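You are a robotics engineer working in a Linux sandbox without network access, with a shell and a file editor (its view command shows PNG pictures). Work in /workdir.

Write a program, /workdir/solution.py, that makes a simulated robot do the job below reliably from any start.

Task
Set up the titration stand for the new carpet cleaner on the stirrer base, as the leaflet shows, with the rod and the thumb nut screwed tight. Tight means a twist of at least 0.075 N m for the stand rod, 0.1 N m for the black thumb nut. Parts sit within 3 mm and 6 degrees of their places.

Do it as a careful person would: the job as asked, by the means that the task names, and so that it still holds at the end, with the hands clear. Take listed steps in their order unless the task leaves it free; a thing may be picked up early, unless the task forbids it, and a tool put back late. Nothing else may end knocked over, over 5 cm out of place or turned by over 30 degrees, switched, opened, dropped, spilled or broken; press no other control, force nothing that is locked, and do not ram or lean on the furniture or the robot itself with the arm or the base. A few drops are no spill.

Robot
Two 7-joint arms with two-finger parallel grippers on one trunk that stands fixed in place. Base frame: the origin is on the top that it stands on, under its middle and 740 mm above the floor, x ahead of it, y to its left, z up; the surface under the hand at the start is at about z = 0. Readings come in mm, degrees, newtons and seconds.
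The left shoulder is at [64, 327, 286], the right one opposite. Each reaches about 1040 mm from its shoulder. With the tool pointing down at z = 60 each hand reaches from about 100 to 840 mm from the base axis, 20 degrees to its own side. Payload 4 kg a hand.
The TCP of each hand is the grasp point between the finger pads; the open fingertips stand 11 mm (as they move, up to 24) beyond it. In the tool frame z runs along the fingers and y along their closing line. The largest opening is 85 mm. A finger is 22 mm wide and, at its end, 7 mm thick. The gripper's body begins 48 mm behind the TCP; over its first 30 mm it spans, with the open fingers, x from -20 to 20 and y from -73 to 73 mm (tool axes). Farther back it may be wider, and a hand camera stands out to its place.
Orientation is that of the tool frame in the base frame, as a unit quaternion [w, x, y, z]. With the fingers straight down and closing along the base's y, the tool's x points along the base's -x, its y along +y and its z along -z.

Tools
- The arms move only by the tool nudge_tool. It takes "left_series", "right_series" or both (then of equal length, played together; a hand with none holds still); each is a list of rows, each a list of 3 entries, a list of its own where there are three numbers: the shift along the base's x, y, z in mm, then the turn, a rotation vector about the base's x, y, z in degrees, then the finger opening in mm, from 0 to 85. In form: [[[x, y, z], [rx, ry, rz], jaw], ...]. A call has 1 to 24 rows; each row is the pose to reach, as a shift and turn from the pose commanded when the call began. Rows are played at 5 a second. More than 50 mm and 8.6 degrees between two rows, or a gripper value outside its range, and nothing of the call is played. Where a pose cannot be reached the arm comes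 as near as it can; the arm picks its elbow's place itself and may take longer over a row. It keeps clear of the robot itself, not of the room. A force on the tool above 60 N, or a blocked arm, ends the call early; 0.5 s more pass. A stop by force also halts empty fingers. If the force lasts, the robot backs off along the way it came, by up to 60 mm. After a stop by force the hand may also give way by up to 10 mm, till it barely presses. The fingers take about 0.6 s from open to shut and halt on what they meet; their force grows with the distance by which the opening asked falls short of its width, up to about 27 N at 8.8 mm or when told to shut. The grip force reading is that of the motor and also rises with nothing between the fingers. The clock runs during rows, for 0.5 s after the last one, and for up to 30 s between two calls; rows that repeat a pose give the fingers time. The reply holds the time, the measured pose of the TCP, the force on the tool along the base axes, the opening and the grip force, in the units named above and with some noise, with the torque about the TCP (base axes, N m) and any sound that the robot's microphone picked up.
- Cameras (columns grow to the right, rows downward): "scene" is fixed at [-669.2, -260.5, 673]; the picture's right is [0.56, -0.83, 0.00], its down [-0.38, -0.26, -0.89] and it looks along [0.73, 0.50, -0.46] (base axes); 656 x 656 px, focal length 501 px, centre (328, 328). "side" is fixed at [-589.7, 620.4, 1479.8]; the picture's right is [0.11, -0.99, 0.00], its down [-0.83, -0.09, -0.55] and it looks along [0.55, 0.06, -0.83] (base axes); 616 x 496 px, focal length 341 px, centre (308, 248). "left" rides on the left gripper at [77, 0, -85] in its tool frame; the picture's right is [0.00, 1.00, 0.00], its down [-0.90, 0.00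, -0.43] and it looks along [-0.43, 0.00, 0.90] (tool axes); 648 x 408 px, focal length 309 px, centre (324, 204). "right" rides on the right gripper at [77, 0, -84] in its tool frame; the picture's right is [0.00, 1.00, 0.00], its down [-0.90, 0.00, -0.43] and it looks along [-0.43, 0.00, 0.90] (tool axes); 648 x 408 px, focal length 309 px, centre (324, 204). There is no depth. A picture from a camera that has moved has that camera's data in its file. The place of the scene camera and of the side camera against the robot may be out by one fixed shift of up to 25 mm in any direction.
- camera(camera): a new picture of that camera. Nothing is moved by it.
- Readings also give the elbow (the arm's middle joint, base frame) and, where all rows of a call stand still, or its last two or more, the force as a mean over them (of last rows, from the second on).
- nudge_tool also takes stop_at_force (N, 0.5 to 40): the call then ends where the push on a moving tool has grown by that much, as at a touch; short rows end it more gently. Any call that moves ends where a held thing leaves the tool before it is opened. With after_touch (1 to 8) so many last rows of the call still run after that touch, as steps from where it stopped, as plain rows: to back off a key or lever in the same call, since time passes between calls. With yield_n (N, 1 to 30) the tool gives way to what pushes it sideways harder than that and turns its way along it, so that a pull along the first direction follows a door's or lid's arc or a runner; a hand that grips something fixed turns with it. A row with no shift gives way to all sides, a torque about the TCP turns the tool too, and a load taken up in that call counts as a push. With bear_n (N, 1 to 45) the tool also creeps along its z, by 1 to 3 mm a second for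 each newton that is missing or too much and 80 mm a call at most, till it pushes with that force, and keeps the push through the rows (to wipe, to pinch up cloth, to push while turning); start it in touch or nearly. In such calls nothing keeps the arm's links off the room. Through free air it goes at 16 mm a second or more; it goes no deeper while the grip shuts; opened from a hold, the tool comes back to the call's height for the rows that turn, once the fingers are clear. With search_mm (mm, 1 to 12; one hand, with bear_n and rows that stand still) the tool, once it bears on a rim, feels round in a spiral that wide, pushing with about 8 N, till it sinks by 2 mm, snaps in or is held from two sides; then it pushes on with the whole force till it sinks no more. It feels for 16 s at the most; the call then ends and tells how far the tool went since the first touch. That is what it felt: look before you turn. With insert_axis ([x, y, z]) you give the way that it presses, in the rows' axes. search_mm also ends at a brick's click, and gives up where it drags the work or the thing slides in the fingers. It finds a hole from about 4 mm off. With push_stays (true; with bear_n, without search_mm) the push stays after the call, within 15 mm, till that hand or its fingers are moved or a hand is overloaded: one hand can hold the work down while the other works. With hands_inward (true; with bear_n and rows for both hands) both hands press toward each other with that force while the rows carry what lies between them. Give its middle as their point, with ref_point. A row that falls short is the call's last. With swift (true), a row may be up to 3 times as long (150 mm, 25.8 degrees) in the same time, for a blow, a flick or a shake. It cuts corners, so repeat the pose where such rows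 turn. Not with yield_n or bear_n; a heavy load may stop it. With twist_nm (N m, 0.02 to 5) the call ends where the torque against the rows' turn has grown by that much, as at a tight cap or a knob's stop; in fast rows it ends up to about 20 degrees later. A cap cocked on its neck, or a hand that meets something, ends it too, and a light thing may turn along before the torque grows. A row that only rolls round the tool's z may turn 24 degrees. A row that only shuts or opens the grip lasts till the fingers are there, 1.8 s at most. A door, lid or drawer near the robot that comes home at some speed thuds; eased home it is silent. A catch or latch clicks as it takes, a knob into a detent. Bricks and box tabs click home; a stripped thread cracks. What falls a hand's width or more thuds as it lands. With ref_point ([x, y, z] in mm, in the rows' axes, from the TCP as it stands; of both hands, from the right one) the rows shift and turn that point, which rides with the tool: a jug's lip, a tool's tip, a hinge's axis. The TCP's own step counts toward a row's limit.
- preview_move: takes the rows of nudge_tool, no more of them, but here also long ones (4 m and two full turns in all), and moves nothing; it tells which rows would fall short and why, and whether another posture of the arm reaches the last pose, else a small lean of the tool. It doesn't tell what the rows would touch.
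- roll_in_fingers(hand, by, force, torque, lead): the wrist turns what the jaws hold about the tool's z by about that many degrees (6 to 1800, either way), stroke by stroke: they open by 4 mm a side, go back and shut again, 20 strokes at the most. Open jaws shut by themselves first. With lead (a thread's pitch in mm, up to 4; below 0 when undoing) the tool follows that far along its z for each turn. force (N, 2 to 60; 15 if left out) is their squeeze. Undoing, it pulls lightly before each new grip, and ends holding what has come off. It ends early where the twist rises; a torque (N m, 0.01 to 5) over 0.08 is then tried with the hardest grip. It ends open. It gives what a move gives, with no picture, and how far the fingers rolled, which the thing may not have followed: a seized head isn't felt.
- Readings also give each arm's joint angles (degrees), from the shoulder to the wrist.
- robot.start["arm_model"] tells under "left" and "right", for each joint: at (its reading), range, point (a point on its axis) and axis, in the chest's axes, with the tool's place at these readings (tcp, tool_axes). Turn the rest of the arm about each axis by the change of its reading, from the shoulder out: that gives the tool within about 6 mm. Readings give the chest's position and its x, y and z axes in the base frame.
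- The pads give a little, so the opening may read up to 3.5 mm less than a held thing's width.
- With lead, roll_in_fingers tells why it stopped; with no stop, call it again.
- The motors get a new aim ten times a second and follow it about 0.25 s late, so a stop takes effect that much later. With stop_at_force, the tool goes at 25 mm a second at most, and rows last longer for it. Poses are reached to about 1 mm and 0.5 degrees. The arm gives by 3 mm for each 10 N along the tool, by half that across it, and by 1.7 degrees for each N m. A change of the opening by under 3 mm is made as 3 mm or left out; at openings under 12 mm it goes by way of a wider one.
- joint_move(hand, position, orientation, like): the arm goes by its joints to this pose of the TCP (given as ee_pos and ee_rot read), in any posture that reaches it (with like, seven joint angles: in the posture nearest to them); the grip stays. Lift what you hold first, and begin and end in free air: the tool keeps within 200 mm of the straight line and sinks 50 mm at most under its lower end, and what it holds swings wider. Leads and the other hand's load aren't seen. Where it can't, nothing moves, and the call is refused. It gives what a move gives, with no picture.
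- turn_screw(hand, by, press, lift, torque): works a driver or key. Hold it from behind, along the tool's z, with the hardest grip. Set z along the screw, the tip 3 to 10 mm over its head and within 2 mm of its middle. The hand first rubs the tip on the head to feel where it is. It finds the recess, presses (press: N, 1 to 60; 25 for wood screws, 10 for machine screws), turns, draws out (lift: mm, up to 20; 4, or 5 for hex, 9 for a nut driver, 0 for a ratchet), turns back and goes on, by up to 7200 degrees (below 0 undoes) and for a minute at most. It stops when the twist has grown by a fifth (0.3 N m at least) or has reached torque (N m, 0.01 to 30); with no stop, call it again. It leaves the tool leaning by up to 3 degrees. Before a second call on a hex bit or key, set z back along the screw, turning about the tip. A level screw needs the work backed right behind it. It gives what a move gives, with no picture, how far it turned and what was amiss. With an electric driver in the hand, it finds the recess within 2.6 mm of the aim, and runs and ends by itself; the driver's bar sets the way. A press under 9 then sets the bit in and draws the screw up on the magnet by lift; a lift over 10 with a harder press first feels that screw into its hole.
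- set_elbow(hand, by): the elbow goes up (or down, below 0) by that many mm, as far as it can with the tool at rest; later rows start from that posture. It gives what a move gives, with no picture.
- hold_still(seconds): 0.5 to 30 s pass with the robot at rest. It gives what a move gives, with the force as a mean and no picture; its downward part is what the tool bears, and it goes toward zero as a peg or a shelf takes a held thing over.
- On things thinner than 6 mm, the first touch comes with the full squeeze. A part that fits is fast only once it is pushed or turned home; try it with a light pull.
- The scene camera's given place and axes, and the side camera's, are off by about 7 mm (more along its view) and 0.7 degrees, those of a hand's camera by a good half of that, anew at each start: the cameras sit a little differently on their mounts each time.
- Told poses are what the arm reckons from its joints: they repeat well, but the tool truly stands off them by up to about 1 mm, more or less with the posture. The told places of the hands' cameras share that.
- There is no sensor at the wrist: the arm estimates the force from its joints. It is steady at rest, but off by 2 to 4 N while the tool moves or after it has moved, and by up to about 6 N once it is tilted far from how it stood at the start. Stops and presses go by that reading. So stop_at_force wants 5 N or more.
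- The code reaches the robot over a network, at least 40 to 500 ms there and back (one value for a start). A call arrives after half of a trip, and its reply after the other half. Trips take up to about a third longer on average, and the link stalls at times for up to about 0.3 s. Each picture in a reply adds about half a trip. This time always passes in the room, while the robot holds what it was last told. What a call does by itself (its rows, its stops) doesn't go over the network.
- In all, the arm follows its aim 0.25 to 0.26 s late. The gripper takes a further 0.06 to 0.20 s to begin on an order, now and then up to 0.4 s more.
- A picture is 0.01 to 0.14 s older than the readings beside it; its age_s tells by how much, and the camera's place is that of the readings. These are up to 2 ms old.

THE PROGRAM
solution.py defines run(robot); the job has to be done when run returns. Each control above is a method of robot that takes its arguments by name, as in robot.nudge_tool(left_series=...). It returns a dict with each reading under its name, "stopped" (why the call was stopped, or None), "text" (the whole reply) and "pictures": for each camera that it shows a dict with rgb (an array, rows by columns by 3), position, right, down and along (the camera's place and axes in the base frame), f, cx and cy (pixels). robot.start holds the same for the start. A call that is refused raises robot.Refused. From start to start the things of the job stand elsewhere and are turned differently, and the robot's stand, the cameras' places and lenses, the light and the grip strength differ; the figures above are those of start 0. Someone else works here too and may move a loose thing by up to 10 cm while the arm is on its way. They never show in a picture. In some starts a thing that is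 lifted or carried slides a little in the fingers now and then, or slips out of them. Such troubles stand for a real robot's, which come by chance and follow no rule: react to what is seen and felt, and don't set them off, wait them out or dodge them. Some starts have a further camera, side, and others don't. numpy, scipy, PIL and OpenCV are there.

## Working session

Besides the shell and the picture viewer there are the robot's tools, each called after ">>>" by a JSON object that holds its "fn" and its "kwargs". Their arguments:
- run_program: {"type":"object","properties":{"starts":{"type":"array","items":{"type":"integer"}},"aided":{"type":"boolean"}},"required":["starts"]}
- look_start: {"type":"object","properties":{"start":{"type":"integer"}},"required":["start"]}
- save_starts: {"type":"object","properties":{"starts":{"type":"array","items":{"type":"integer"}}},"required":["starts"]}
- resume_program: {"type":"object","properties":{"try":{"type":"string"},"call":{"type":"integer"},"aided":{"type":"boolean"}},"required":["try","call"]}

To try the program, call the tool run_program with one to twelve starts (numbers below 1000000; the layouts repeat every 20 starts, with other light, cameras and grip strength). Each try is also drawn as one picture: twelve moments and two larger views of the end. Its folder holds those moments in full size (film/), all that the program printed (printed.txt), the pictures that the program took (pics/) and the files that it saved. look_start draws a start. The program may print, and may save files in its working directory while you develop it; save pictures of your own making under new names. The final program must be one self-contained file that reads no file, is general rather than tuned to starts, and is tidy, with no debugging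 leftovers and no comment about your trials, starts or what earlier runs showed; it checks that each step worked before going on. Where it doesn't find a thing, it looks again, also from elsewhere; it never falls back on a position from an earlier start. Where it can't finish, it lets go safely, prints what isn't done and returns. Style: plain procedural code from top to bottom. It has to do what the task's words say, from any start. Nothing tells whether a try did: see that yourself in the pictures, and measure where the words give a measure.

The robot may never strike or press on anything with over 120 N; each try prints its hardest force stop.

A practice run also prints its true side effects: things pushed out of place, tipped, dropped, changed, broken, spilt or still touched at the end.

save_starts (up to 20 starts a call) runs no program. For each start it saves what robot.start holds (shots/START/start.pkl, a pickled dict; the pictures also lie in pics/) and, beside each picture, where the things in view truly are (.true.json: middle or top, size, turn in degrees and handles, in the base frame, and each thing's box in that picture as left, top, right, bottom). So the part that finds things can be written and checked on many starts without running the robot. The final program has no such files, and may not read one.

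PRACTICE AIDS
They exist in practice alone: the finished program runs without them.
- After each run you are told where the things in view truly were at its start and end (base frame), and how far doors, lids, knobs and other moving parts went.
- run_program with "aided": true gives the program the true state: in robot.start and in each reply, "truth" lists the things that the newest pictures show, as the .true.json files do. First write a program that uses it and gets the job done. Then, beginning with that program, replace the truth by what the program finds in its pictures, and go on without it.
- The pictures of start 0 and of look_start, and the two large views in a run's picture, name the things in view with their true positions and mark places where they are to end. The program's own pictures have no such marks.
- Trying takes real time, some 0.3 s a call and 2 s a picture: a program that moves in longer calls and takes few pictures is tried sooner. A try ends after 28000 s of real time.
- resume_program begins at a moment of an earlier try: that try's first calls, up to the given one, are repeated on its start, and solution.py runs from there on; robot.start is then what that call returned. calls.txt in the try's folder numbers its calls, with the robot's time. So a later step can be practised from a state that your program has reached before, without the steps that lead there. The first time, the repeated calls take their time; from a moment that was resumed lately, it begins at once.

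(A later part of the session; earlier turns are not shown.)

```bash
cd /workdir; cat dev/src/60_sight.py dev/src/65_search.py
```

```text
# ---------------------------------------------------------------- fitting outlines to pictures

def spaced(line, pitch):
    """Evenly spaced points on a polyline, with its direction at each (x, y, z, dx, dy, dz)."""
    run = np.r_[0, np.cumsum(np.linalg.norm(np.diff(line, axis=0), axis=1))]
    count = int(np.clip(run[-1] / pitch + 0.37, 4, 100))
    before, after = (np.stack([np.interp((np.arange(count) + share) * run[-1] / count, run, axis) for axis in line.T], -1)
                     for share in (0.49, 0.51))
    return np.c_[(before + after) / 2, unit(after - before)]


def outline(name, eye):
    """Points on the edges of a thing that can show to an eye, in the thing's frame."""
    look = LOOKS[name]
    lines = list(look.get("lines", []))
    for solid in look.get("solids", SHAPES[name]):
        top, bottom = rim(solid), rim(solid, -1)
        sideways = np.cross(solid[0][:3, 2], solid[0][:3, 3] - eye)
        spread = unit(top - eye) @ sideways
        lines += [top, bottom] + [np.array([top[i], bottom[i]]) for i in (spread.argmin(), spread.argmax())]
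    return np.vstack([spaced(line, min(2.0, np.ptp(line, axis=0).max() / 5)) for line in lines])


def take_picture(hand):
    picture = state["robot"].camera(camera=hand)["pictures"][hand]
    return view_of(hand, picture)


def view_of(hand, picture):
    pose = at(*picture["position"])
    pose[:3, :3] = Rotation.from_matrix(np.array([picture["right"], picture["down"], picture["along"]]).T).as_matrix()
    tool = measured(hand)
    balls = np.vstack([PALM[:11], fingers(max(opening_of(hand), 0))])
    screens = arm_solids(hand, joints_of(hand))[:2] + arm_solids(other(hand), joints_of(other(hand)))
    return dict(hand=hand, pose=pose, tool=tool, focal=picture["f"], centre=np.array([picture["cx"], picture["cy"]]) - 0.5,
                image=cv2.GaussianBlur(picture["rgb"].astype(np.float32), (0, 0), 0.7),
                balls=np.c_[apply(tool, balls[:, :3]), balls[:, 3]], screens=screens)


def camera_pose(view, mount=None):
    """Where a picture was taken from. The mount is how far the camera sits off its told place."""
    arm = state[view["hand"]]
    return at(*arm["shift"]) @ view["pose"] @ offset(arm["mount"] if mount is None else mount)


def project(view, points, mount=None):
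    local = apply(np.linalg.inv(camera_pose(view, mount)), points)
    return view["centre"] + view["focal"] * local[..., :2] / np.maximum(local[..., 2:], 1e-3)


def sample(image, pixels):
    """The picture's values at a two-dimensional array of pixels."""
    return cv2.remap(image, pixels.astype(np.float32), None, cv2.INTER_LINEAR, borderMode=cv2.BORDER_REPLICATE)


def in_sight(view, points, solids):
    """Which points lie in the picture and are hidden neither by the solids nor by the robot."""
    eye = camera_pose(view)[:3, 3]
    seen = np.all(np.abs(project(view, points) - view["centre"]) < view["centre"] - 4, axis=-1)
    rays = eye - points
    gaps = view["balls"][:, :3] - eye
    along = np.clip(-unit(rays) @ gaps.T, 0, np.linalg.norm(rays, axis=1, keepdims=True) - 4)
    aside = (gaps ** 2).sum(-1) + along ** 2 + 2 * along * (unit(rays) @ gaps.T)
    seen &= np.all(aside > (view["balls"][:, 3] + 2.5) ** 2, axis=1)
    for solid in solids + view["screens"]:
        pose, half = solid[:2]
        start, way = (points - pose[:3, 3]) @ pose[:3, :3], rays @ pose[:3, :3] + 1e-9
        ends = (-half - start) / way, (half - start) / way
        enter, leave = np.minimum(*ends).max(1).clip(0), np.maximum(*ends).min(1).clip(None, 1)
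        hit = seen & (enter < leave)
        if hit.any():
            passing = points[hit] + rays[hit] * np.linspace(enter[hit], leave[hit], 11)[..., None]
            seen[hit] = distance(passing, [solid]).min(0) > -0.25
    return seen


def screens_for(name):
    """The solids that can hide a thing: glass does not."""
    return obstacles(without=[name, "beaker"])


def find_edges(view, pixels, normals, reach, line_width):
    """Where the picture has an edge (or a bright line) along each normal, and how marked it is."""
    lag = 2 if line_width is None else int(round(2 * line_width))
    steps = np.arange(-int(2 * reach) - 1 - lag, int(2 * reach) + 2 + lag) / 2
    along = normals[:, None, ::-1] * [1, -1]
    profile = sum(sample(view["image"], pixels[:, None] + normals[:, None] * steps[:, None] + along * side)
                  for side in (-1, 0, 1)) / 3
    before, middle, after = profile[:, :-2 * lag], profile[:, lag:-lag], profile[:, 2 * lag:]
    if line_width is None:
        strength = np.linalg.norm(after - before, axis=-1)
    else:
        strength = (middle - (before + after) / 2 - np.abs(after - before) / 4).mean(-1) * 2
    steps = steps[lag + 1:-lag - 1]
    before, middle, after = strength[:, :-2], strength[:, 1:-1], strength[:, 2:]
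    peaks = np.where((middle >= before) & (middle > after), middle.clip(0), 0)
    best = np.arange(len(pixels)), (np.sqrt(peaks) * np.exp(-0.5 * (steps / reach) ** 2)).argmax(1)
    fine = (before - after)[best] / np.minimum((before + after - 2 * middle)[best], -1e-6) / 4
    return steps[best[1]] + fine.clip(-0.25, 0.25), peaks[best] / (2.5 + 0.05 * profile.mean((1, 2)))


def fit(name, pose, views, freedom, reaches=(5, 3, 2, 1.5), calibrate=False):
    """Move a thing until its outline lies on the pictures' edges.

    The freedom tells how far it may be off along and about its own axes. Gives the pose and the
    share of its visible outline that the pictures bear out. With calibrate, the mount is fitted too.
    """
    solids = screens_for(name)
    arm = state[views[0]["hand"]]
    spread = np.r_[freedom, MOUNT_FREEDOM if calibrate else []]
    change = np.r_[np.zeros(6), arm["mount"] if calibrate else []]
    free = np.nonzero(spread)[0]

    def pixels_of(view, points, trial):
        return project(view, apply(pose @ offset(trial), points), trial[6:] if calibrate else None)

    for reach in reaches:
        now, rows, misses, weights = pose @ offset(change), [], [], []
        for view in views:
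            eye = apply(np.linalg.inv(now), camera_pose(view)[:3, 3])
            points = outline(name, eye)
            own = [] if name == "beaker" else placed(now, LOOKS[name].get("solids", SHAPES[name]))
            points = points[in_sight(view, apply(now, points[:, :3]), solids + own)]
            if len(points) < 8:
                continue
            pixels = pixels_of(view, points[:, :3], change)
            normals = unit(pixels_of(view, points[:, :3] + 0.1 * points[:, 3:], change) - pixels)[:, ::-1] * [1, -1]
            width = 1.5 + view["focal"] / np.linalg.norm(eye - [0, 0, 60]) if name == "beaker" else None
            miss, strength = find_edges(view, pixels, normals, reach, width)
            rows.append(np.stack([((pixels_of(view, points[:, :3], change + 0.01 * step) - pixels) * normals).sum(1) / 0.01
                                  for step in np.eye(len(change))[free]], -1))
            misses.append(miss)
            weights.append(np.clip(strength - 0.7, 0, 1))
        if not rows:
            return pose, 0.0
        rows, misses, weights = np.vstack(rows), np.concatenate(misses), np.concatenate(weights)
        step = np.zeros(len(free))
        for _ in range(8):
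            trust = weights / (1 + ((misses - rows @ step) / (reach / 4)) ** 2)
            step = np.linalg.solve(rows.T * trust @ rows + np.diag(spread[free] ** -2.0),
                                   rows.T * trust @ misses - change[free] / spread[free] ** 2)
        change[free] += step
        if calibrate:
            arm["mount"] = change[6:].copy()
    state["res"] = misses - rows @ step, weights
    return pose @ offset(change), np.sum(weights * (np.abs(misses - rows @ step) < 1.2)) / (len(weights) + 8)


# ---------------------------------------------------------------- searching pictures

def likeness(view, colour):
    """How much each pixel looks like a colour, from 0 to 1. A glint is a thin bright line."""
    logs = np.log(view["image"] + 6)
    tints = cv2.transform(logs, np.array([[1 / 3, 1 / 3, 1 / 3], [1, -1, 0], [0, -1, 1]]))
    if colour == "glint":
        ground = cv2.morphologyEx(tints[..., 0], cv2.MORPH_OPEN, np.ones((7, 7)))
        return np.clip((tints[..., 0] - ground - 0.03) / 0.13, 0, 1)
    few = tints[::4, ::4].reshape(-1, 3)
    greenish = few[np.argsort(np.abs(few[:, 1] + few[:, 2] + 0.33))[:max(300, np.sum(np.abs(few[:, 1] + few[:, 2] + 0.33) < 0.12))]]
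    middle, stray = np.array(COLOURS[colour])
    away = cv2.transform(tints, np.c_[np.diag(1 / stray), -(np.median(greenish, 0) + middle) / stray])
    return np.exp(-cv2.transform(away * away, np.ones((1, 3))) ** 2)


def evidence(views, colour, points, weights):
    """How much the pictures show a colour at an array of points, with a weight for each picture and point."""
    total = sum(weight * sample(likeness(view, colour), project(view, points))
                for view, weight in zip(views, weights) if weight.any())
    return total / (sum(weights) + 0.1)


def candidates(name, views, centre, reach, count):
    """The poses on the table, within reach of a point, where the pictures' colours suit a thing best."""
    spots, cell = LOOKS[name]["spots"], 2.5 if name in PARTS else 4.0
    size = max(np.abs(points[:, :2]).max() for _, _, points in spots)
    steps = np.arange(-reach - size, reach + size, cell)
    grid = np.stack(np.meshgrid(steps + centre[0], steps + centre[1], [0.0]), -1)[:, :, 0]
    coarse, solids = grid[2::4, 2::4] + spots[0][2][0] * UP, screens_for(name)
    weights = [cv2.resize(in_sight(view, coarse.reshape(-1, 3), solids).reshape(coarse.shape[:2]).astype(np.float32),
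                          grid.shape[:2]) for view in views]
    if not any(weight.any() for weight in weights):
        return []
    unseen = 0.1 / (sum(weights) + 0.1)
    maps = [weight * (evidence(views, colour, grid + points[0] * UP, weights) + unseen * (weight < 0))
            for colour, weight, points in spots]
    marks = [spaced(points, max(cell, size / 6))[:, :3] for _, _, points in spots]
    is_round = name in PARTS and (PARTS[name]["same"] is None or name == "beaker")
    best, best_yaw = np.full(grid.shape[:2], -1.0), np.zeros(grid.shape[:2])
    for yaw in np.arange(0, 360, 360 if is_round else min(15, 250 / size)):
        score = np.zeros(grid.shape[:2], np.float32)
        for values, points in zip(maps, marks):
            shifts = np.rint(apply(turn(2, yaw), points) / cell).astype(int)
            score += sum(np.roll(values, (-y, -x), (0, 1)) for x, y, _ in shifts) / len(shifts)
        best_yaw[score > best] = yaw
        best = np.maximum(best, score)
    best[np.abs(grid - centre)[..., :2].max(-1) > reach] = -1
    found = []
    for _ in range(count):
        peak = np.unravel_index(best.argmax(), best.shape)
        found.append((best[peak], at(*grid[peak], best_yaw[peak])))
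        best[np.linalg.norm(grid - grid[peak], axis=-1) < 15] = -1
    return found
```

```bash
cd /workdir; cat dev/aided_60.py dev/aided_70.py
```

```text
TRUE = {'titration beaker':'beaker','large stir bar':'stir bar','long red spacer':'long red spacer','short black spacer':'short black spacer','electrode head':'electrode head','plug-head pH electrode':'pH electrode','temperature probe':'temperature probe','short burette':'burette','burette arm':'burette arm','burette funnel':'funnel','green cleaner vial':'green vial','yellow cleaner vial':'yellow vial','stand rod':'stand rod','black thumb nut':'thumb nut','leaflet':'leaflet','titration stirrer base':'stand'}
import pickle, time
META = []
np.set_printoptions(precision=2, suppress=True, linewidth=200)
def note(*a):
    with open('log.txt', 'a') as f: print('%6.1f' % state['readings']['time_s'], *a, file=f)
def true_poses(reply):
    W = {}
    for t in reply.get('truth', []):
        if t['name'] in TRUE and 'centre' in t:
            n = TRUE[t['name']]
            W[n] = at(t['centre'][0], t['centre'][1], t['foot_top_z'][0], t['yaw']) @ at(y={'stand': 6.5, 'burette': -4.5, 'leaflet': -96.5}.get(n, 0))
    return W
def look(hand, tag=''):
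    r = state['robot'].camera(camera=hand)
    META.append(dict(hand=hand, tag=tag, pic=r['pictures'][hand], truth=r.get('truth'), tool=measured(hand), opening=opening_of(hand), joints={h: joints_of(h) for h in HANDS}, load=state[hand]['load'], world=dict(world), t=state['readings']['time_s']))
    with open('meta.pkl', 'ab') as f: pickle.dump(META.pop(), f)
    state['last'] = r
    return true_poses(r)
def info(name):
    return [(t['centre'], t['yaw'], t['tilt'], t['foot_top_z']) for t in state['last'].get('truth', []) if TRUE.get(t['name']) == name]
def locate(name, hand, tag):
    W = look(hand, tag + ':' + name)
    for n in W:
        if n in world and np.linalg.norm(W[n][:2, 3] - world[n][:2, 3]) > 5: note('  shifted', n, W[n][:3, 3] - world[n][:3, 3], info(n)); world[n] = W[n]
    if name not in W: note('  not in view', name)
def check_load(hand, tag):
    name, pose = state[hand]['load']
    W = look(hand, tag + ':' + name)
    note('  load', tag, name, 'op', opening_of(hand), 'F', state['readings'][hand + '_ft_force'], (W[name][:3, 3] - (measured(hand) @ pose)[:3, 3]) if name in W else None, 'dyaw %.0f' % wrapped(heading(W[name]) - heading(measured(hand) @ pose)) if name in W else '', info(name))
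    if abs(opening_of(hand) - PARTS[name]['width'] + 1) > 4: raise Trouble('slipped')
def check_seat(name, hand):
    W = look(hand, 'seat:' + name)
    note('SEAT', name, *([(np.linalg.inv(seat_of(name)) @ W[name])[:3, 3], 'yaw %.0f' % wrapped(heading(W[name]) - heading(seat_of(name)))] if name in W else []), info(name))
def view_pose(target, span, elevation, bearing):
    pose = at(*target, bearing) @ turn(1, elevation + 25.5 - 90) @ DOWN
    return at(*(-pose[:3, :3] @ (np.array([-0.43, 0, 0.903]) * span + [77, 0, -85]))) @ pose
def visit(hand, pose, tag):
    solids = surroundings(hand)
    if clearance(pose, hand_balls(hand), solids) < 30: return note('skip', tag)
    try: travel(hand, pose)
    except Trouble as t: return note('skip', tag, t)
    return look(hand, tag)
def survey():
    seen = {}
    for hand in HANDS: draw_in(hand)
    for bearing, out in ((-45, 290), (-20, 290), (-60, 400)):
        seen.update(visit('left', near_shoulder('left', bearing, out, 380, 25), 'find') or {})
        if 'stand' in seen: break
    world['stand'] = seen['stand']; world['rack'] = world['stand'] @ at(250, 40)
    for hand in HANDS: state[hand]['rest'] = postures(hand, rest_pose(hand))[0]
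    FAN = dict(left=[(-15, 290), (15, 290), (45, 290), (30, 580), (7, 580), (-16, 580), (-40, 580), (-72, 330)],
               right=[(-20, 330), (10, 330), (40, 330), (75, 250), (55, 540), (25, 580)])
    for hand in HANDS:
        park(other(hand))
        for bearing, out in FAN[hand]:
            seen.update(visit(hand, near_shoulder(hand, bearing, out, 350 if out > 500 else 380, 25), 'survey') or {})
    world.update(seen); state['clutter'] = CLUTTER
    note('missing', [n for n in SHAPES if n not in world])
    for hand in HANDS[::-1]:
        park(other(hand))
        x, y = world['stand'][:2, 3] - SHOULDER[hand][:2]
        b = np.degrees(np.arctan2(y, x))
        for roll, elevation, span in ((-135, 70, 270), (-70, 60, 270), (0, 88, 250), (0, 55, 270), (70, 60, 270), (135, 70, 270)):
            visit(hand, view_pose(apply(world['stand'], [0, 0, DECK]), span, elevation, b + 180 + roll), 'cal')
# ---------------------------------------------------------------- handling the parts

def pick(name, goal, same):
    plan = plan_move(name, goal, same)
    if plan is None:
        raise Trouble(f"no grip on the {name} was found")
    hand, part = plan["hand"], PARTS[name]
    note('plan', name, hand, 'tilt', plan['tilt'], 'cost %.1f' % plan['cost'], np.round(plan['gaps']), np.array(plan['swivels']), plan['lift'], plan['hover'])
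    park(other(hand))
    set_jaw(hand, plan["opening"], hold=0)
    for _ in range(4):
        before = world[name]
        travel(hand, raised(world[name] @ plan["grip"], plan["above"]), plan["swivels"][0])
        locate(name, hand, 'hover')
        if np.linalg.norm(before[:3, 3] - world[name][:3, 3]) < 8:
            break
        note('MOVED', name)
        return pick(name, goal, same)
    grasp = world[name] @ plan["grip"]
    low = height_of(name) - part["grip"] + 25
    slide(hand, raised(grasp, low))
    before = world[name]
    locate(name, hand, 'low')
    if np.linalg.norm(before[:3, 3] - world[name][:3, 3]) > 4:
        note('MOVED LOW', name)
        slide(hand, raised(grasp, plan["above"]))
        return pick(name, goal, same)
    if slide(hand, grasp, step=10, force=10):
        slide(hand, raised(grasp, plan["above"]))
        raise Trouble(f"the fingers met something at the {name}")
    set_jaw(hand, max(0.0, part["width"] - 12), hold=2)
    if abs(opening_of(hand) - part["width"] + 1) > 4:
        set_jaw(hand, plan["opening"])
        slide(hand, raised(grasp, plan["above"]))
        raise Trouble(f"the fingers did not close on the {name}")
    state[hand]["load"] = name, np.linalg.inv(measured(hand)) @ world.pop(name)
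    check_load(hand, 'gripped')
    slide(hand, raised(grasp, plan["lift"]), step=20)
    check_load(hand, 'lifted')
    return plan


def feel_for_hole(hand):
    rows = [[[0, 0, 0], [0, 0, 0], state[hand]["jaw"]]] * 3
    before = measured(hand)
    state["readings"] = state["robot"].nudge_tool(
        **{hand + "_series": rows}, bear_n=8, search_mm=4, insert_axis=[0, 0, -1])
    state[hand]["aim"] = measured(hand)
    note('SEARCH', np.round(measured(hand)[:3, 3] - before[:3, 3], 1))


def put(name, plan, goal, slack=2.5):
    hand = plan["hand"]
    tool = goal @ turn(2, plan["turn"]) @ plan["grip"]
    travel(hand, raised(tool, plan["hover"]), plan["swivels"][1])
    check_load(hand, 'over')
    note('err', np.round(np.r_[step_between(raised(tool, plan["hover"]), measured(hand))], 2))
    if name == "stir bar":
        slide(hand, tool, step=10, force=8)
    else:
        for attempt in range(4):
            aim = state[hand]["aim"]
            slide(hand, raised(aim, tool[2, 3] - 4 - aim[2, 3]), step=5, force=8)
            short = measured(hand)[2, 3] - tool[2, 3]
            note('down', name, 'short %.1f' % short, state["readings"][hand + "_ft_force"], np.round(measured(hand)[:2, 3] - tool[:2, 3], 1))
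            if short < slack:
                break
            if attempt:
                check_load(hand, 'stuck')
                note(info('burette'))
                if attempt == 2:
                    raise Trouble('stuck')
                feel_for_hole(hand)
    set_jaw(hand, PARTS[name]["width"] + (4 if name == "stir bar" else 10))
    state[hand]["load"] = None
    slide(hand, raised(state[hand]["aim"], tool[2, 3] + plan["hover"] - state[hand]["aim"][2, 3]), step=25)
    world[name] = seat_of(name) @ turn(2, plan["turn"])
    check_seat(name, hand)
    return measured(hand)[2, 3], short if name != "stir bar" else 0


STROKE = 150


def screw(name, torque, rise):
    part = PARTS[name]
    solids = obstacles(without=[name])
    sweep = np.arange(0.0, STROKE + 1, 15)
    grips = np.array([[world[name] @ grip_on(name, yaw - roll, 0.0) for roll in sweep] for yaw in YAWS])
    others = {hand: arm_solids(other(hand), state[other(hand)]["rest"]) for hand in HANDS}
    costs, _, gap = stroke_costs(name, grips, part["width"] + 10, 70, solids, [], others)
    best = []
    for hand in HANDS:
        smooth = np.abs(np.diff(postures(hand, grips)[:, :, 0, 6], axis=1)).max(-1) < 30
        total = np.where(smooth, costs[hand].mean(-1) + costs[hand].max(-1), np.inf)
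        best.append((total.min(), hand, total.argmin()))
    cost, hand, i = min(best)
    note('screw', name, hand, cost, gap[i].min())
    park(other(hand))
    set_jaw(hand, part["width"] + 10, hold=0)
    start = raised(grips[i, 0], rise)
    travel(hand, raised(start, 70), 0.0)
    slide(hand, start, step=10, force=10)
    rolled = 0.0
    while rolled < 360 * (rise + 4):
        reply = state["readings"] = state["robot"].roll_in_fingers(hand=hand, by=STROKE, force=15, torque=torque, lead=1.0)
        state[hand]["aim"], state[hand]["jaw"] = measured(hand), part["width"] + 10
        rolled += reply["fingers rolled"]
        if reply["stopped"] or abs(reply["fingers rolled"] - STROKE) > 2:
            note('roll', rolled, reply.get('fingers rolled'), reply.get('strokes'), reply['stopped'], np.round(measured(hand)[:3, 3] - grips[i, 0, :3, 3], 1), reply[hand + '_ft_torque'], [(k, reply[k]) for k in reply if 'sound' in k or 'heard' in k])
        if reply["stopped"]:
            break
        slide(hand, raised(start, -min(rolled / 360, rise + 1)))
    slide(hand, raised(state[hand]["aim"], 70), step=25)
    check_seat(name, hand)


def run(robot):
    state.update(robot=robot, readings=robot.start, clutter=285.0)
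    for hand in HANDS:
        state[hand] = dict(aim=measured(hand), jaw=85.0, load=None)
    survey()
    for name, part in PARTS.items():
        try:
            goal = raised(seat_of(name), 40 if name == "stir bar" else 0)
            plan = pick(name, goal, part["same"])
            threaded = name in ("stand rod", "thumb nut")
            _, short = put(name, plan, goal, 16 if threaded else 2.5)
            if threaded:
                screw(name, 0.11 if name == "stand rod" else 0.14, short)
        except Trouble as trouble:
            note('TROUBLE', name, trouble)
            print('TROUBLE', name, trouble)
            note(state["readings"]["text"])
            if 'no grip' not in str(trouble):
                return
    for hand in HANDS:
        park(hand)
```

```bash
cd /workdir; cat dev/off.py dev/pv.py dev/data.py; cat /tmp/t5.py; cat /tmp/t7.py; cat /tmp/t9.py; ls runs
```

```text
# offline helpers: load the sources into one namespace
import sys,glob,types,json,pickle,numpy as np
sys.path.insert(0,'/workdir/dev')
from truth import truth,start
np.set_printoptions(precision=2,suppress=True,linewidth=170)
def load(skip=('9',)):
    M=types.ModuleType('sol')
    for f in sorted(glob.glob('/workdir/dev/src/*.py')):
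        if not f.split('/')[-1].startswith(skip): exec(compile(open(f).read(),f,'exec'),M.__dict__)
    return M
NAMES={'titration beaker':'beaker','large stir bar':'stir bar','long red spacer':'long red spacer','short black spacer':'short black spacer','electrode head':'electrode head','plug-head pH electrode':'pH electrode','temperature probe':'temperature probe','short burette':'burette','burette arm':'burette arm','burette funnel':'funnel','green cleaner vial':'green vial','yellow cleaner vial':'yellow vial','stand rod':'stand rod','black thumb nut':'thumb nut','leaflet':'leaflet','titration stirrer base':'stand'}
def pose_of(M,t):
    n=NAMES[t['name']]; T=M.at(t['centre'][0],t['centre'][1],t['foot_top_z'][0],t['yaw'])
    return T@M.at(y={'stand':6.5,'burette':-4.5,'leaflet':-96.5}.get(n,0))
def true_world(M,things):
    W={NAMES[t['name']]:pose_of(M,t) for t in things if t['name'] in NAMES and 'centre' in t}
    if 'stand' in W: W['rack']=W['stand']@M.at(250,40)
    return W
# offline perception harness
import sys; sys.path.insert(0,'/workdir/dev')
from off import *
from data import *
import time
from scipy.spatial.transform import Rotation as Rot
def setup(M):
    M.world.clear(); M.state.clear()
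    for h in M.HANDS: M.state[h]=dict(mount=np.zeros(6),shift=np.zeros(3),load=None)
def setreadings(M,m):
    h=m['hand']; x,y,z,w=Rot.from_matrix(m['tool'][:3,:3]).as_quat()
    M.state['readings']={h+'_ee_pos':m['tool'][:3,3],h+'_ee_rot':[w,x,y,z],h+'_opening':m['opening'],**{k+'_joint angles':v for k,v in m['joints'].items()}}
def view(M,m):
    setreadings(M,m); v=M.view_of(m['hand'],m['pic']); v['m']=m; return v
def sv(r): return pickle.load(open('/tmp/sv_%s.pkl'%r,'rb'))
def tw(M,ms):
    W={}
    for m in ms: W.update(true_world(M,m['truth']))
    return W
def err(M,A,B):
    D=np.linalg.inv(B)@A; return np.r_[A[:3,3]-B[:3,3],M.heading(D)]
def draw(M,v,name,pose,s=3,pad=10,t='',gain=None,own=True):
    eye=M.apply(np.linalg.inv(pose),M.camera_pose(v)[:3,3]); P=M.apply(pose,M.outline(name,eye)[:,:3])
    ok=M.in_sight(v,P,M.screens_for(name)+(M.placed(pose,M.LOOKS[name].get('solids',M.SHAPES[name])) if name!='beaker' else []))
    px=M.project(v,P); lo=np.clip(px.min(0)-pad,0,[640,400]).astype(int); hi=np.clip(px.max(0)+pad,lo+8,[648,408]).astype(int)
    im=v['m']['pic']['rgb'][lo[1]:hi[1],lo[0]:hi[0]]
    if gain: im=np.clip(im*(gain/np.percentile(im,98)),0,255).astype(np.uint8)
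    im=cv2.resize(im,None,fx=s,fy=s,interpolation=cv2.INTER_CUBIC)
    for p in (px[ok]-lo+.5)*s-.5: cv2.circle(im,(int(round(p[0]*8)),int(round(p[1]*8))),6,(255,0,255),-1,cv2.LINE_AA,3)
    return lab(im,t)
import pickle,glob,numpy as np,cv2
RUNS=['017_start%d'%i for i in range(10)]+['021_start%d'%i for i in (10,11,12,13,14,15,16,17,18,19,21,23)]
def metas(run):
    out=[]
    with open('/workdir/runs/%s/meta.pkl'%run,'rb') as f:
        while True:
            try: out.append(pickle.load(f))
            except EOFError: return out
def tile(ims,path='/workdir/dev/m.png',W=1950):
    x=y=h=0;pos=[]
    for im in ims:
        if x+im.shape[1]>W and x>0: x=0;y+=h;h=0
        pos.append((x,y));x+=im.shape[1]+2;h=max(h,im.shape[0]+2)
    C=np.zeros((y+h,max(p[0]+im.shape[1] for p,im in zip(pos,ims)),3),np.uint8)
    for (x,y),im in zip(pos,ims): C[y:y+im.shape[0],x:x+im.shape[1]]=im
    cv2.imwrite(path,C[:,:,::-1])
def lab(im,t):
    im=np.ascontiguousarray(im); cv2.putText(im,t,(3,12),cv2.FONT_HERSHEY_SIMPLEX,.42,(255,255,0),1,cv2.LINE_AA); return im
import sys; sys.path.insert(0,'/workdir/dev')
from pv import *
M=load(); CAL=pickle.load(open('/tmp/cal.pkl','rb'))
ORDER=['rack','leaflet','electrode head','burette arm','long red spacer','yellow vial','green vial','short black spacer','thumb nut','stir bar','beaker']
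def show(n,C,W,vs,reaches=(5,3,2,1.5)):
    o=[]; best=None
    for sc,p in C:
        q,s=M.fit(n,p,vs,M.FLAT,reaches); e=np.linalg.norm((q-W[n])[:2,3]) if n in W else -1
        o.append('%.2f/%.2f/%.0f'%(sc,s,e))
        if best is None or sc*s>best[0]: best=sc*s,q,p
    return o,best
for r in RUNS[int(sys.argv[1])::int(sys.argv[2])]:
    setup(M); ms=sv(r); W=tw(M,ms); V=[view(M,m) for m in ms]; t=time.time()
    vs=V[:1]; o,b=show('stand',M.candidates('stand',vs,np.array([400,100,0.]),500,2),W,vs,(10,7,5,3)); print('stand',r,*o,err(M,b[2],W['stand']),'%.1fs'%(time.time()-t))
    for h in M.HANDS: M.state[h].update(mount=CAL[r][h][0],shift=CAL[r][h][1])
    M.world['stand']=W['stand']; vs=[v for v in V if v['m']['tag']!='cal']
    for n in ORDER:
        t=time.time(); C=M.candidates(n,vs,M.apply(W['stand'],[-100,0,0]),520,3); t1=time.time()-t
        o,b=show(n,C,W,vs); M.world[n]=b[1]
        print('%-20s'%n,r,*o,err(M,b[1],W[n])[[0,1,3]] if n in W else '',flush=True)
        if n=='rack':
            for k,p in M.PARTS.items():
                if 'slot' in p: M.world[k]=b[1]@M.at((p['slot'][0]-2)*50,0,p['slot'][1])
import sys; sys.path.insert(0,'/workdir/dev')
from pv import *
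import collections
M=load(); CAL=pickle.load(open('/tmp/cal.pkl','rb')); D=collections.defaultdict(list)
def vec(T): return np.r_[T[:3,3],Rot.from_matrix(T[:3,:3]).as_rotvec(degrees=True)]
for r in ['021_start%d'%i for i in (10,11,14,15,16,17,18,19)]:
    setup(M); ms=metas(r); W0=tw(M,ms[:20])
    for h in M.HANDS: M.state[h].update(mount=CAL[r][h][0],shift=CAL[r][h][1])
    for m in ms:
        if ':' not in m['tag']: continue
        k,n=m['tag'].split(':'); v=view(M,m); h=m['hand']; M.world.clear(); M.world.update(m['world']); T=true_world(M,m['truth']); tool=M.at(*M.state[h]['shift'])@m['tool']
        if k in('hover','low') and n in T:
            p,s=M.fit(n,T[n]@M.at(1.5,-1.5,0,2),[v],M.FLAT); D[n,k].append(np.r_[err(M,p,T[n])[:3],0,0,0,s]); low=p
        if k=='gripped': held=np.linalg.inv(tool)@low; z=held[2,3]; ax=M.apply(held,[0,0,M.PARTS[n]['grip']]); held=M.at(y=-ax[1])@held
        if k in('gripped','lifted','over'):
            p,s=M.fit(n,tool@held,[v],(1,1,2,1.5,1.5,1.5),(6,4,3,2,1.5))
            a=np.linalg.inv(tool)@p; d=M.apply(a,[0,0,M.PARTS[n]['grip']])-M.apply(held,[0,0,M.PARTS[n]['grip']])
            D[n,k].append(np.r_[d,vec(a@np.linalg.inv(held))[3:],s])
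            if k=='over':
                v['screens']+=M.placed(tool@held,M.SHAPES[n])
                p,s=M.fit('stand',W0['stand'],[v],(2,2,.3,0,0,1)); D[n,'stand'].append(np.r_[M.apply(p,[0,70,0])-M.apply(W0['stand'],[0,70,0]),0,0,err(M,p,W0['stand'])[3],s])
        if k=='seat' and n in T:
            p,s=M.fit(n,T[n],[v],(3,3,1,0,0,4)); D[n,k].append(np.r_[err(M,p,T[n])[:3],0,0,0,s])
np.set_printoptions(precision=1)
for (n,k),a in D.items():
    a=np.array(a); print('%-14s%-8s'%(n[:14],k),np.median(a[:,:6],0),a[:,:6].std(0),'s %.2f %.2f'%(a[:,6].min(),np.median(a[:,6])))
import sys; sys.path.insert(0,'/workdir/dev')
from pv import *
M=load(); M.note=print
for r in RUNS[:20][int(sys.argv[1])::2]:
    setup(M); M.seated.clear(); M.world.update(tw(M,sv(r))); o=[]; t=time.time()
    for n in M.PARTS:
        p=M.plan_to_seat(n)
        if p is None:
            try:
                mv,q,place=M.plan_making_way(n); M.world[mv]=place@M.turn(2,q['turn']); o.append('[WAY %s %.0f]'%(mv,q['cost'])); p=M.plan_to_seat(n)
            except M.Trouble: pass
        o.append('%s:%s'%(n.split()[-1][:4],'%s%.0f/%d%s%s'%(p['hand'][0],p['cost'],p['tilt'],'y%d'%p['point'][0] if p['point'][0] else '','n' if p['opening']<M.PARTS[n]['width']+10 else '') if p else 'NONE'))
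        M.world[n]=M.seat_of(n); M.seated.append(n)
    print(r[9:],*o,'%.0fs'%(time.time()-t),flush=True)
002_start2
003_start2
004_start2
005_start2
006_start2
007_start2
008_start2
009_start2
010_start2
011_start2
012_start2
013_start2
014_start2
015_start0
016_start0
016_start1
016_start2
016_start3
017_start0
017_start1
017_start2
017_start3
017_start4
017_start5
017_start6
017_start7
017_start8
017_start9
018_start5
019_start5
020_start5
021_start10
021_start11
021_start12
021_start13
021_start14
021_start15
021_start16
021_start17
021_start18
021_start19
021_start21
021_start23
```

View /workdir/start0/pics/000_scene.png

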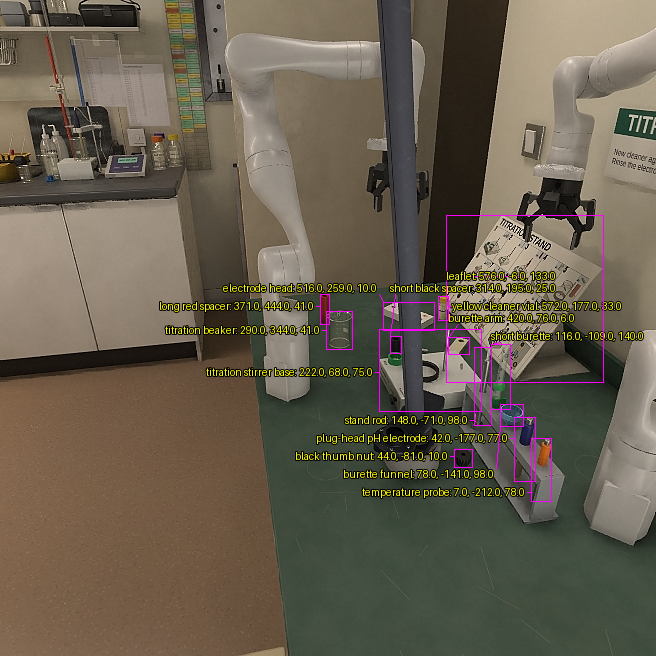

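```bash
cd /workdir/runs; cat 021_start21/log.txt | cut -c1-260 | head -30; for n in "stand rod" "thumb nut" "long red" beaker "electrode head" temperature "pH" "short black" "burette short" "burette arm" funnel "yellow" green; do echo "$n: $(grep -h "down $n" 017*/log.txt 021*/log.txt | sed 's/.*short \(-\?[0-9.]*\) .*/\1/' | tr '\n' ' ')"; done; grep -h " roll " 021_start1[0145]/log.txt | cut -c1-220
```

```text
  36.5 skip survey
  71.4 missing []
  84.7 skip cal a place is out of the right hand's reach
 139.9 plan stand rod right tilt 0.0 cost 2.0 [16. 16.] [0. 0.] 106.0 91.0
 163.7   load gripped stand rod op 12.0 F [0.3, 0.3, -1.9] [-0.  0.  0.] dyaw 0 [([355.0, -295.0, 98.0], -90.0, 0, [6.0, 189.0])]
 165.8   load lifted stand rod op 5.7 F [-0.1, -1.3, -3.2] [  0.1  -0.4 -40.7] dyaw 4 [([355.0, -295.0, 163.0], -86.0, 0, [71.0, 254.0])]
 165.8 TROUBLE stand rod slipped
 165.8 time_s: 165.8
left_ee_pos: [138.0, 588.1, 399.8]
left_ee_rot: [-0.001, 0.803, 0.596, -0.001]
left_ft_force: [1.0, -0.5, 1.5]
left_ft_torque: [-0.22, 0.12, -0.13]
left_opening: 85.3
left_grasp_force: 0.0
left_joint angles: [-66.5, -6.3, 5.8, 95.3, 0.8, 90.9, -0.9]
left_elbow: [37.0, 290.8, 703.9]
right_ee_pos: [354.9, -294.8, 261.3]
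right_ee_rot: [-0.001, 0.866, 0.5, -0.001]
right_ft_force: [-0.1, -1.3, -3.2]
right_ft_torque: [0.16, 0.01, 0.01]
right_opening: 5.7
right_grasp_force: 24.0
right_joint angles: [6.2, 1.9, -0.3, 113.7, -0.1, 64.5, 53.5]
right_elbow: [74.0, -334.0, 706.0]
right joints allow a turn about the tool's z of: [230.0, -120.0]
chest position: [0.1, -0.0, 285.8]
chest axes: [[1.0, 0.0, 0.0], [0.0, 1.0, 0.0], [0.0, 0.0, 1.0]]
stand rod: 6.1 6.4 6.1 5.9 5.6 5.7 6.6 5.7 5.9 5.6 6.3 6.3 6.4 6.4 6.4 6.1 6.0 5.7 5.8 6.1 6.0 
thumb nut: 10.1 10.7 11.5 28.6 28.7 27.3 24.9 10.6 6.2 5.8 5.8 19.6 19.7 6.0 6.0 6.5 
long red: 187.7 187.5 161.1 -0.1 -0.1 -0.2 0.7 0.3 0.3 0.1 0.2 0.3 0.6 156.8 0.3 -0.4 0.3 0.1 
beaker: -0.2 0.0 0.0 0.5 0.3 0.7 0.3 0.3 0.5 0.0 0.0 
electrode head: 80.0 79.1 66.8 62.8 0.8 0.4 0.2 75.7 75.4 0.1 75.0 55.7 51.3 -0.0 0.9 75.4 0.2 -0.0 76.3 75.3 0.3 75.5 1.4 
temperature: 49.1 47.4 23.9 15.7 -0.4 -3.8 -4.2 -4.2 -0.0 -4.3 0.2 0.3 -0.7 0.6 1.8 0.2 -0.1 0.3 
pH: 18.4 16.0 -4.0 -0.0 -4.0 -4.2 0.2 -4.0 -0.2 0.2 -0.3 -0.2 0.2 0.4 -0.1 -0.0 
short black: 81.0 81.0 59.4 20.9 -3.4 -4.3 -3.9 -2.9 -4.1 -0.2 0.3 -0.5 55.0 0.2 0.3 55.7 0.2 0.3 -0.1 
burette short: 23.4 23.3 19.4 -3.2 -0.1 -3.9 -4.5 0.0 -4.5 0.0 0.1 -0.1 0.1 0.2 0.1 0.3 0.4 
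burette arm: 19.1 18.7 5.1 3.4 78.3 -0.8 -4.4 -4.1 78.2 77.6 58.9 45.8 -4.3 0.4 1.1 3.1 3.1 2.9 0.1 0.6 0.3 -0.0 1.0 
funnel: -4.4 0.3 0.2 0.5 0.5 0.5 0.1 0.7 0.2 
yellow: -0.5 -0.2 -0.2 -0.1 0.5 -0.2 0.2 -0.1 0.0 
green: -0.2 1.5 -0.1 0.1 0.4 -0.3 0.3 -0.1 -0.3 
 393.3 roll 2156.0 56.0 2 the twist at the wrist rose to the torque asked for [-0.8 -1.6  0.3] [0.09, 0.06, 0.06] []
 929.5 roll 2192.0 92.0 3 the twist at the wrist rose to the torque asked for [-0.1  0.   0.2] [0.09, 0.05, 0.12] []
 372.7 roll 2141.0 41.0 2 the twist at the wrist rose to the torque asked for [0.1 0.1 1.2] [-0.13, 0.17, 0.11] []
 921.5 roll 2192.0 92.0 3 the twist at the wrist rose to the torque asked for [-0.2  0.3 -0.1] [-0.16, 0.18, 0.04] []
 383.1 roll 2252.0 2.0 2 the twist at the wrist rose to the torque asked for [-0.9 -0.2 -0.5] [-0.15, -0.21, 0.05] []
 365.2 roll 2273.0 23.0 2 the twist at the wrist rose to the torque asked for [-0.3  0.3  0.5] [0.05, 0.0, 0.02] []
 849.5 roll 2193.0 93.0 3 the twist at the wrist rose to the torque asked for [-0.4  0.1 -0.4] [0.02, 0.13, -0.12] []
```

```bash
cd /workdir/runs; grep -h -E "MOVED|shifted" 017*/log.txt 021*/log.txt | cut -c1-160; grep -E "load (gripped|lifted|over)" 017*/log.txt 021*/log.txt | python3 -c "
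import sys,re
for l in sys.stdin:
    m=re.findall(r'\] \[\s*(-?[\d.]+)\s+(-?[\d.]+)\s+(-?[\d.]+)\s*\] dyaw',l)
    if m and abs(float(m[0][2]))>1.3: print(l[:200].rstrip())
"; cat 021_start21/calls.txt | tail -8
```

```text
 226.6   shifted stand rod [-12.38  21.38   5.  ] [([264.0, 35.0, 141.0], 77.0, 0, [50.0, 233.0])]
 226.6   shifted stand [-13.77  18.25   0.  ] [([208.0, 86.0, 75.0], -132.0, 0, [0.0, 151.0])]
 257.9   shifted stir bar [-14.97   1.97  -6.  ] [([183.0, 97.0, 49.0], 90.0, 135, [43.0, 55.0])]
 383.3   shifted stir bar [14.  2.  0.] [([197.0, 99.0, 49.0], 109.0, 135, [43.0, 55.0])]
 383.3   shifted temperature probe [-158.5   41.   -67. ] [([23.0, 130.0, 7.0], 78.0, 90, [-1.0, 14.0])]
 423.5   shifted pH electrode [106.56 166.85 -67.  ] [([308.0, 278.0, 8.0], -47.0, 88, [-5.0, 21.0])]
 560.9   shifted burette [  9.29 -78.37 -69.  ] [([220.0, 0.0, 54.0], 169.0, 90, [41.0, 67.0])]
 630.0   shifted stir bar [-5. -3.  2.] [([192.0, 96.0, 49.0], 114.0, 90, [45.0, 53.0])]
 651.6   shifted funnel [-290.57  102.21 -269.  ] [([-79.0, 185.0, 11.0], -46.0, 67, [-15.0, 37.0])]
 236.5   shifted stand rod [  3.1 -11.    5. ] [([388.0, -156.0, 141.0], -176.0, 0, [50.0, 233.0])]
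 236.5   shifted stand [ 3.98 -6.45  0.  ] [([312.0, -151.0, 75.0], -94.0, 0, [0.0, 151.0])]
 219.5   shifted stand rod [-14.38  20.38   5.  ] [([262.0, 34.0, 141.0], 78.0, 0, [50.0, 233.0])]
 219.5   shifted stand [-15.84  19.16   0.  ] [([206.0, 87.0, 75.0], -133.0, 0, [0.0, 151.0])]
 256.7   shifted long red spacer [ 66.76 -27.55 -49.  ] [([329.0, 7.0, 25.0], 1.0, 69, [-4.0, 54.0])]
 219.8   shifted stand rod [-20.38 -19.62   5.  ] [([397.0, 136.0, 142.0], -18.0, 0, [50.0, 233.0])]
 219.8   shifted stand [-10.87 -11.73   0.  ] [([353.0, 199.0, 75.0], -145.0, 0, [0.0, 151.0])]
 246.2   shifted temperature probe [139.14  40.11 -67.  ] [([467.0, 248.0, 7.0], -120.0, 90, [-1.0, 15.0])]
 244.2   shifted stand rod [-21.38 -17.62   5.  ] [([396.0, 138.0, 142.0], -21.0, 0, [50.0, 233.0])]
 244.2   shifted stand [-11.87  -9.73   0.  ] [([352.0, 201.0, 75.0], -145.0, 0, [0.0, 151.0])]
 274.9   shifted temperature probe [-197.86    5.11  -68.  ] [([129.0, 215.0, 7.0], 82.0, 90, [-2.0, 16.0])]
 356.8   shifted burette [ 81.85 -32.13 -79.  ] [([441.0, 164.0, 53.0], -102.0, 94, [31.0, 75.0])]
 219.3   shifted stand rod [-20.38 -19.62   5.  ] [([397.0, 136.0, 142.0], 7.0, 0, [50.0, 233.0])]
 219.3   shifted stand [-10.87 -11.73   0.  ] [([353.0, 199.0, 75.0], -145.0, 0, [0.0, 151.0])]
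 245.8   shifted temperature probe [ 58.14   0.11 -25.  ] [([386.0, 208.0, 59.0], -101.0, 98, [41.0, 77.0])]
 271.8   shifted pH electrode [ 23.73 283.02 -70.  ] [([376.0, 508.0, 13.0], 138.0, 82, [-8.0, 35.0])]
 314.5   shifted burette [ 113.86  -64.08 -118.  ] [([474.0, 132.0, 40.0], -77.0, 116, [-8.0, 87.0])]
 336.1   shifted pH electrode [ 8. 13.  2.] [([384.0, 521.0, 8.0], 147.0, 88, [-6.0, 23.0])]
 261.3   shifted stand rod [-13.38  22.38   5.  ] [([263.0, 36.0, 141.0], 77.0, 0, [50.0, 233.0])]
 261.3   shifted stand [-14.84  20.16   0.  ] [([207.0, 88.0, 75.0], -133.0, 0, [0.0, 151.0])]
 297.0   shifted long red spacer [ 31.76 -68.55 -50.  ] [([295.0, -33.0, 11.0], -124.0, 90, [-5.0, 27.0])]
 617.8   shifted burette arm [ 7.16 -3.17 25.  ] [([244.0, 57.0, 244.0], -136.0, 21, [220.0, 268.0])]
 724.0   shifted burette [ 0.21 -6.34  0.  ] [([215.0, 77.0, 193.0], -108.0, 6, [110.0, 276.0])]
 724.0   shifted burette arm [-5. -6.  0.] [([239.0, 51.0, 244.0], -130.0, 21, [220.0, 268.0])]
 724.0   shifted thumb nut [  88.76   -1.55 -207.  ] [([352.0, 34.0, 10.0], 175.0, 0, [0.0, 20.0])]
 753.4   shifted burette arm [ -1.   9. -29.] [([238.0, 60.0, 200.0], -133.0, 3, [191.0, 209.0])]
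 753.4   shifted funnel [  981.49  1488.27 -1009.  ] [([1192.0, 1573.0, -729.0], -139.0, 67, [-755.0, -702.0])]
 755.4   shifted funnel [-45.  21.  -4.] [([1147.0, 1594.0, -729.0], 83.0, 67, [-759.0, -698.0])]
 236.0   shifted stand rod [-20.38 -21.62   5.  ] [([397.0, 134.0, 142.0], -54.0, 0, [50.0, 233.0])]
 236.0   shifted stand [-10.96 -13.79   0.  ] [([353.0, 197.0, 75.0], -146.0, 0, [0.0, 151.0])]
 265.4   shifted temperature probe [-217.02   49.68  -68.  ] [([111.0, 256.0, 7.0], -109.0, 90, [-2.0, 15.0])]
 296.6   shifted pH electrode [115.28 176.01 -66.  ] [([468.0, 399.0, 8.0], -30.0, 88, [-4.0, 20.0])]
 353.0   shifted burette [ 76.95 -35.93 -80.  ] [([437.0, 156.0, 53.0], -104.0, 94, [30.0, 75.0])]
 388.2   shifted thumb nut [-46.  42.   0.] [([114.0, 182.0, 10.0], -126.0, 0, [0.0, 20.0])]
 388.2 MOVED LOW thumb nut
 520.6   shifted stir bar [ 0.5 -7.   0. ] [([295.0, -102.0, 53.0], 85.0, 0, [49.0, 57.0])]
 482.1   shifted stir bar [-5.45  7.45  0.  ] [([348.0, 227.0, 53.0], 23.0, 90, [49.0, 57.0])]
 450.6   shifted stir bar [-6. 59.  0.] [([162.0, 388.0, 4.0], -65.0, 0, [0.0, 8.0])]
 450.6 MOVED LOW stir bar
 465.0   shifted stir bar [-4. 38.  0.] [([158.0, 426.0, 4.0], -65.0, 0, [0.0, 8.0])]
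 657.8   shifted burette arm [-54. -49.   0.] [([545.0, 228.0, 6.0], -109.0, 0, [0.0, 12.0])]
 657.8 MOVED LOW burette arm
 468.7   shifted stir bar [4.55 4.45 0.  ] [([217.0, 82.0, 53.0], 45.0, 0, [49.0, 57.0])]
017_start5/log.txt: 253.0   load lifted pH electrode op 17.1 F [0.8, 0.5, -1.5] [-0.9 -0.7 -1.5] dyaw 2 [([183.0, -36.0, 177.0], -133.0, 0, [110.0, 244.0])]
021_start14/log.txt: 656.5   load over burette arm op 30.1 F [-0.9, 0.6, -1.8] [-0.08 -0.42 -2.  ] dyaw 0 [([392.0, 181.0, 295.0], 45.0, 0, [289.0, 301.0])]
021_start16/log.txt: 549.5   load over temperature probe op 13.3 F [0.3, -1.2, -0.6] [-1.55  0.01 -1.9 ] dyaw 3 [([195.0, 72.0, 229.0], -132.0, 0, [165.0, 293.0])]
021_start21/log.txt: 165.8   load lifted stand rod op 5.7 F [-0.1, -1.3, -3.2] [  0.1  -0.4 -40.7] dyaw 4 [([355.0, -295.0, 163.0], -86.0, 0, [71.0, 254.0])]
70 157.4 s camera
71 158.4 s nudge_tool
72 158.5 s camera
73 162.1 s nudge_tool
74 163.7 s nudge_tool
75 163.9 s camera
76 165.8 s nudge_tool
77 166.0 s camera
```

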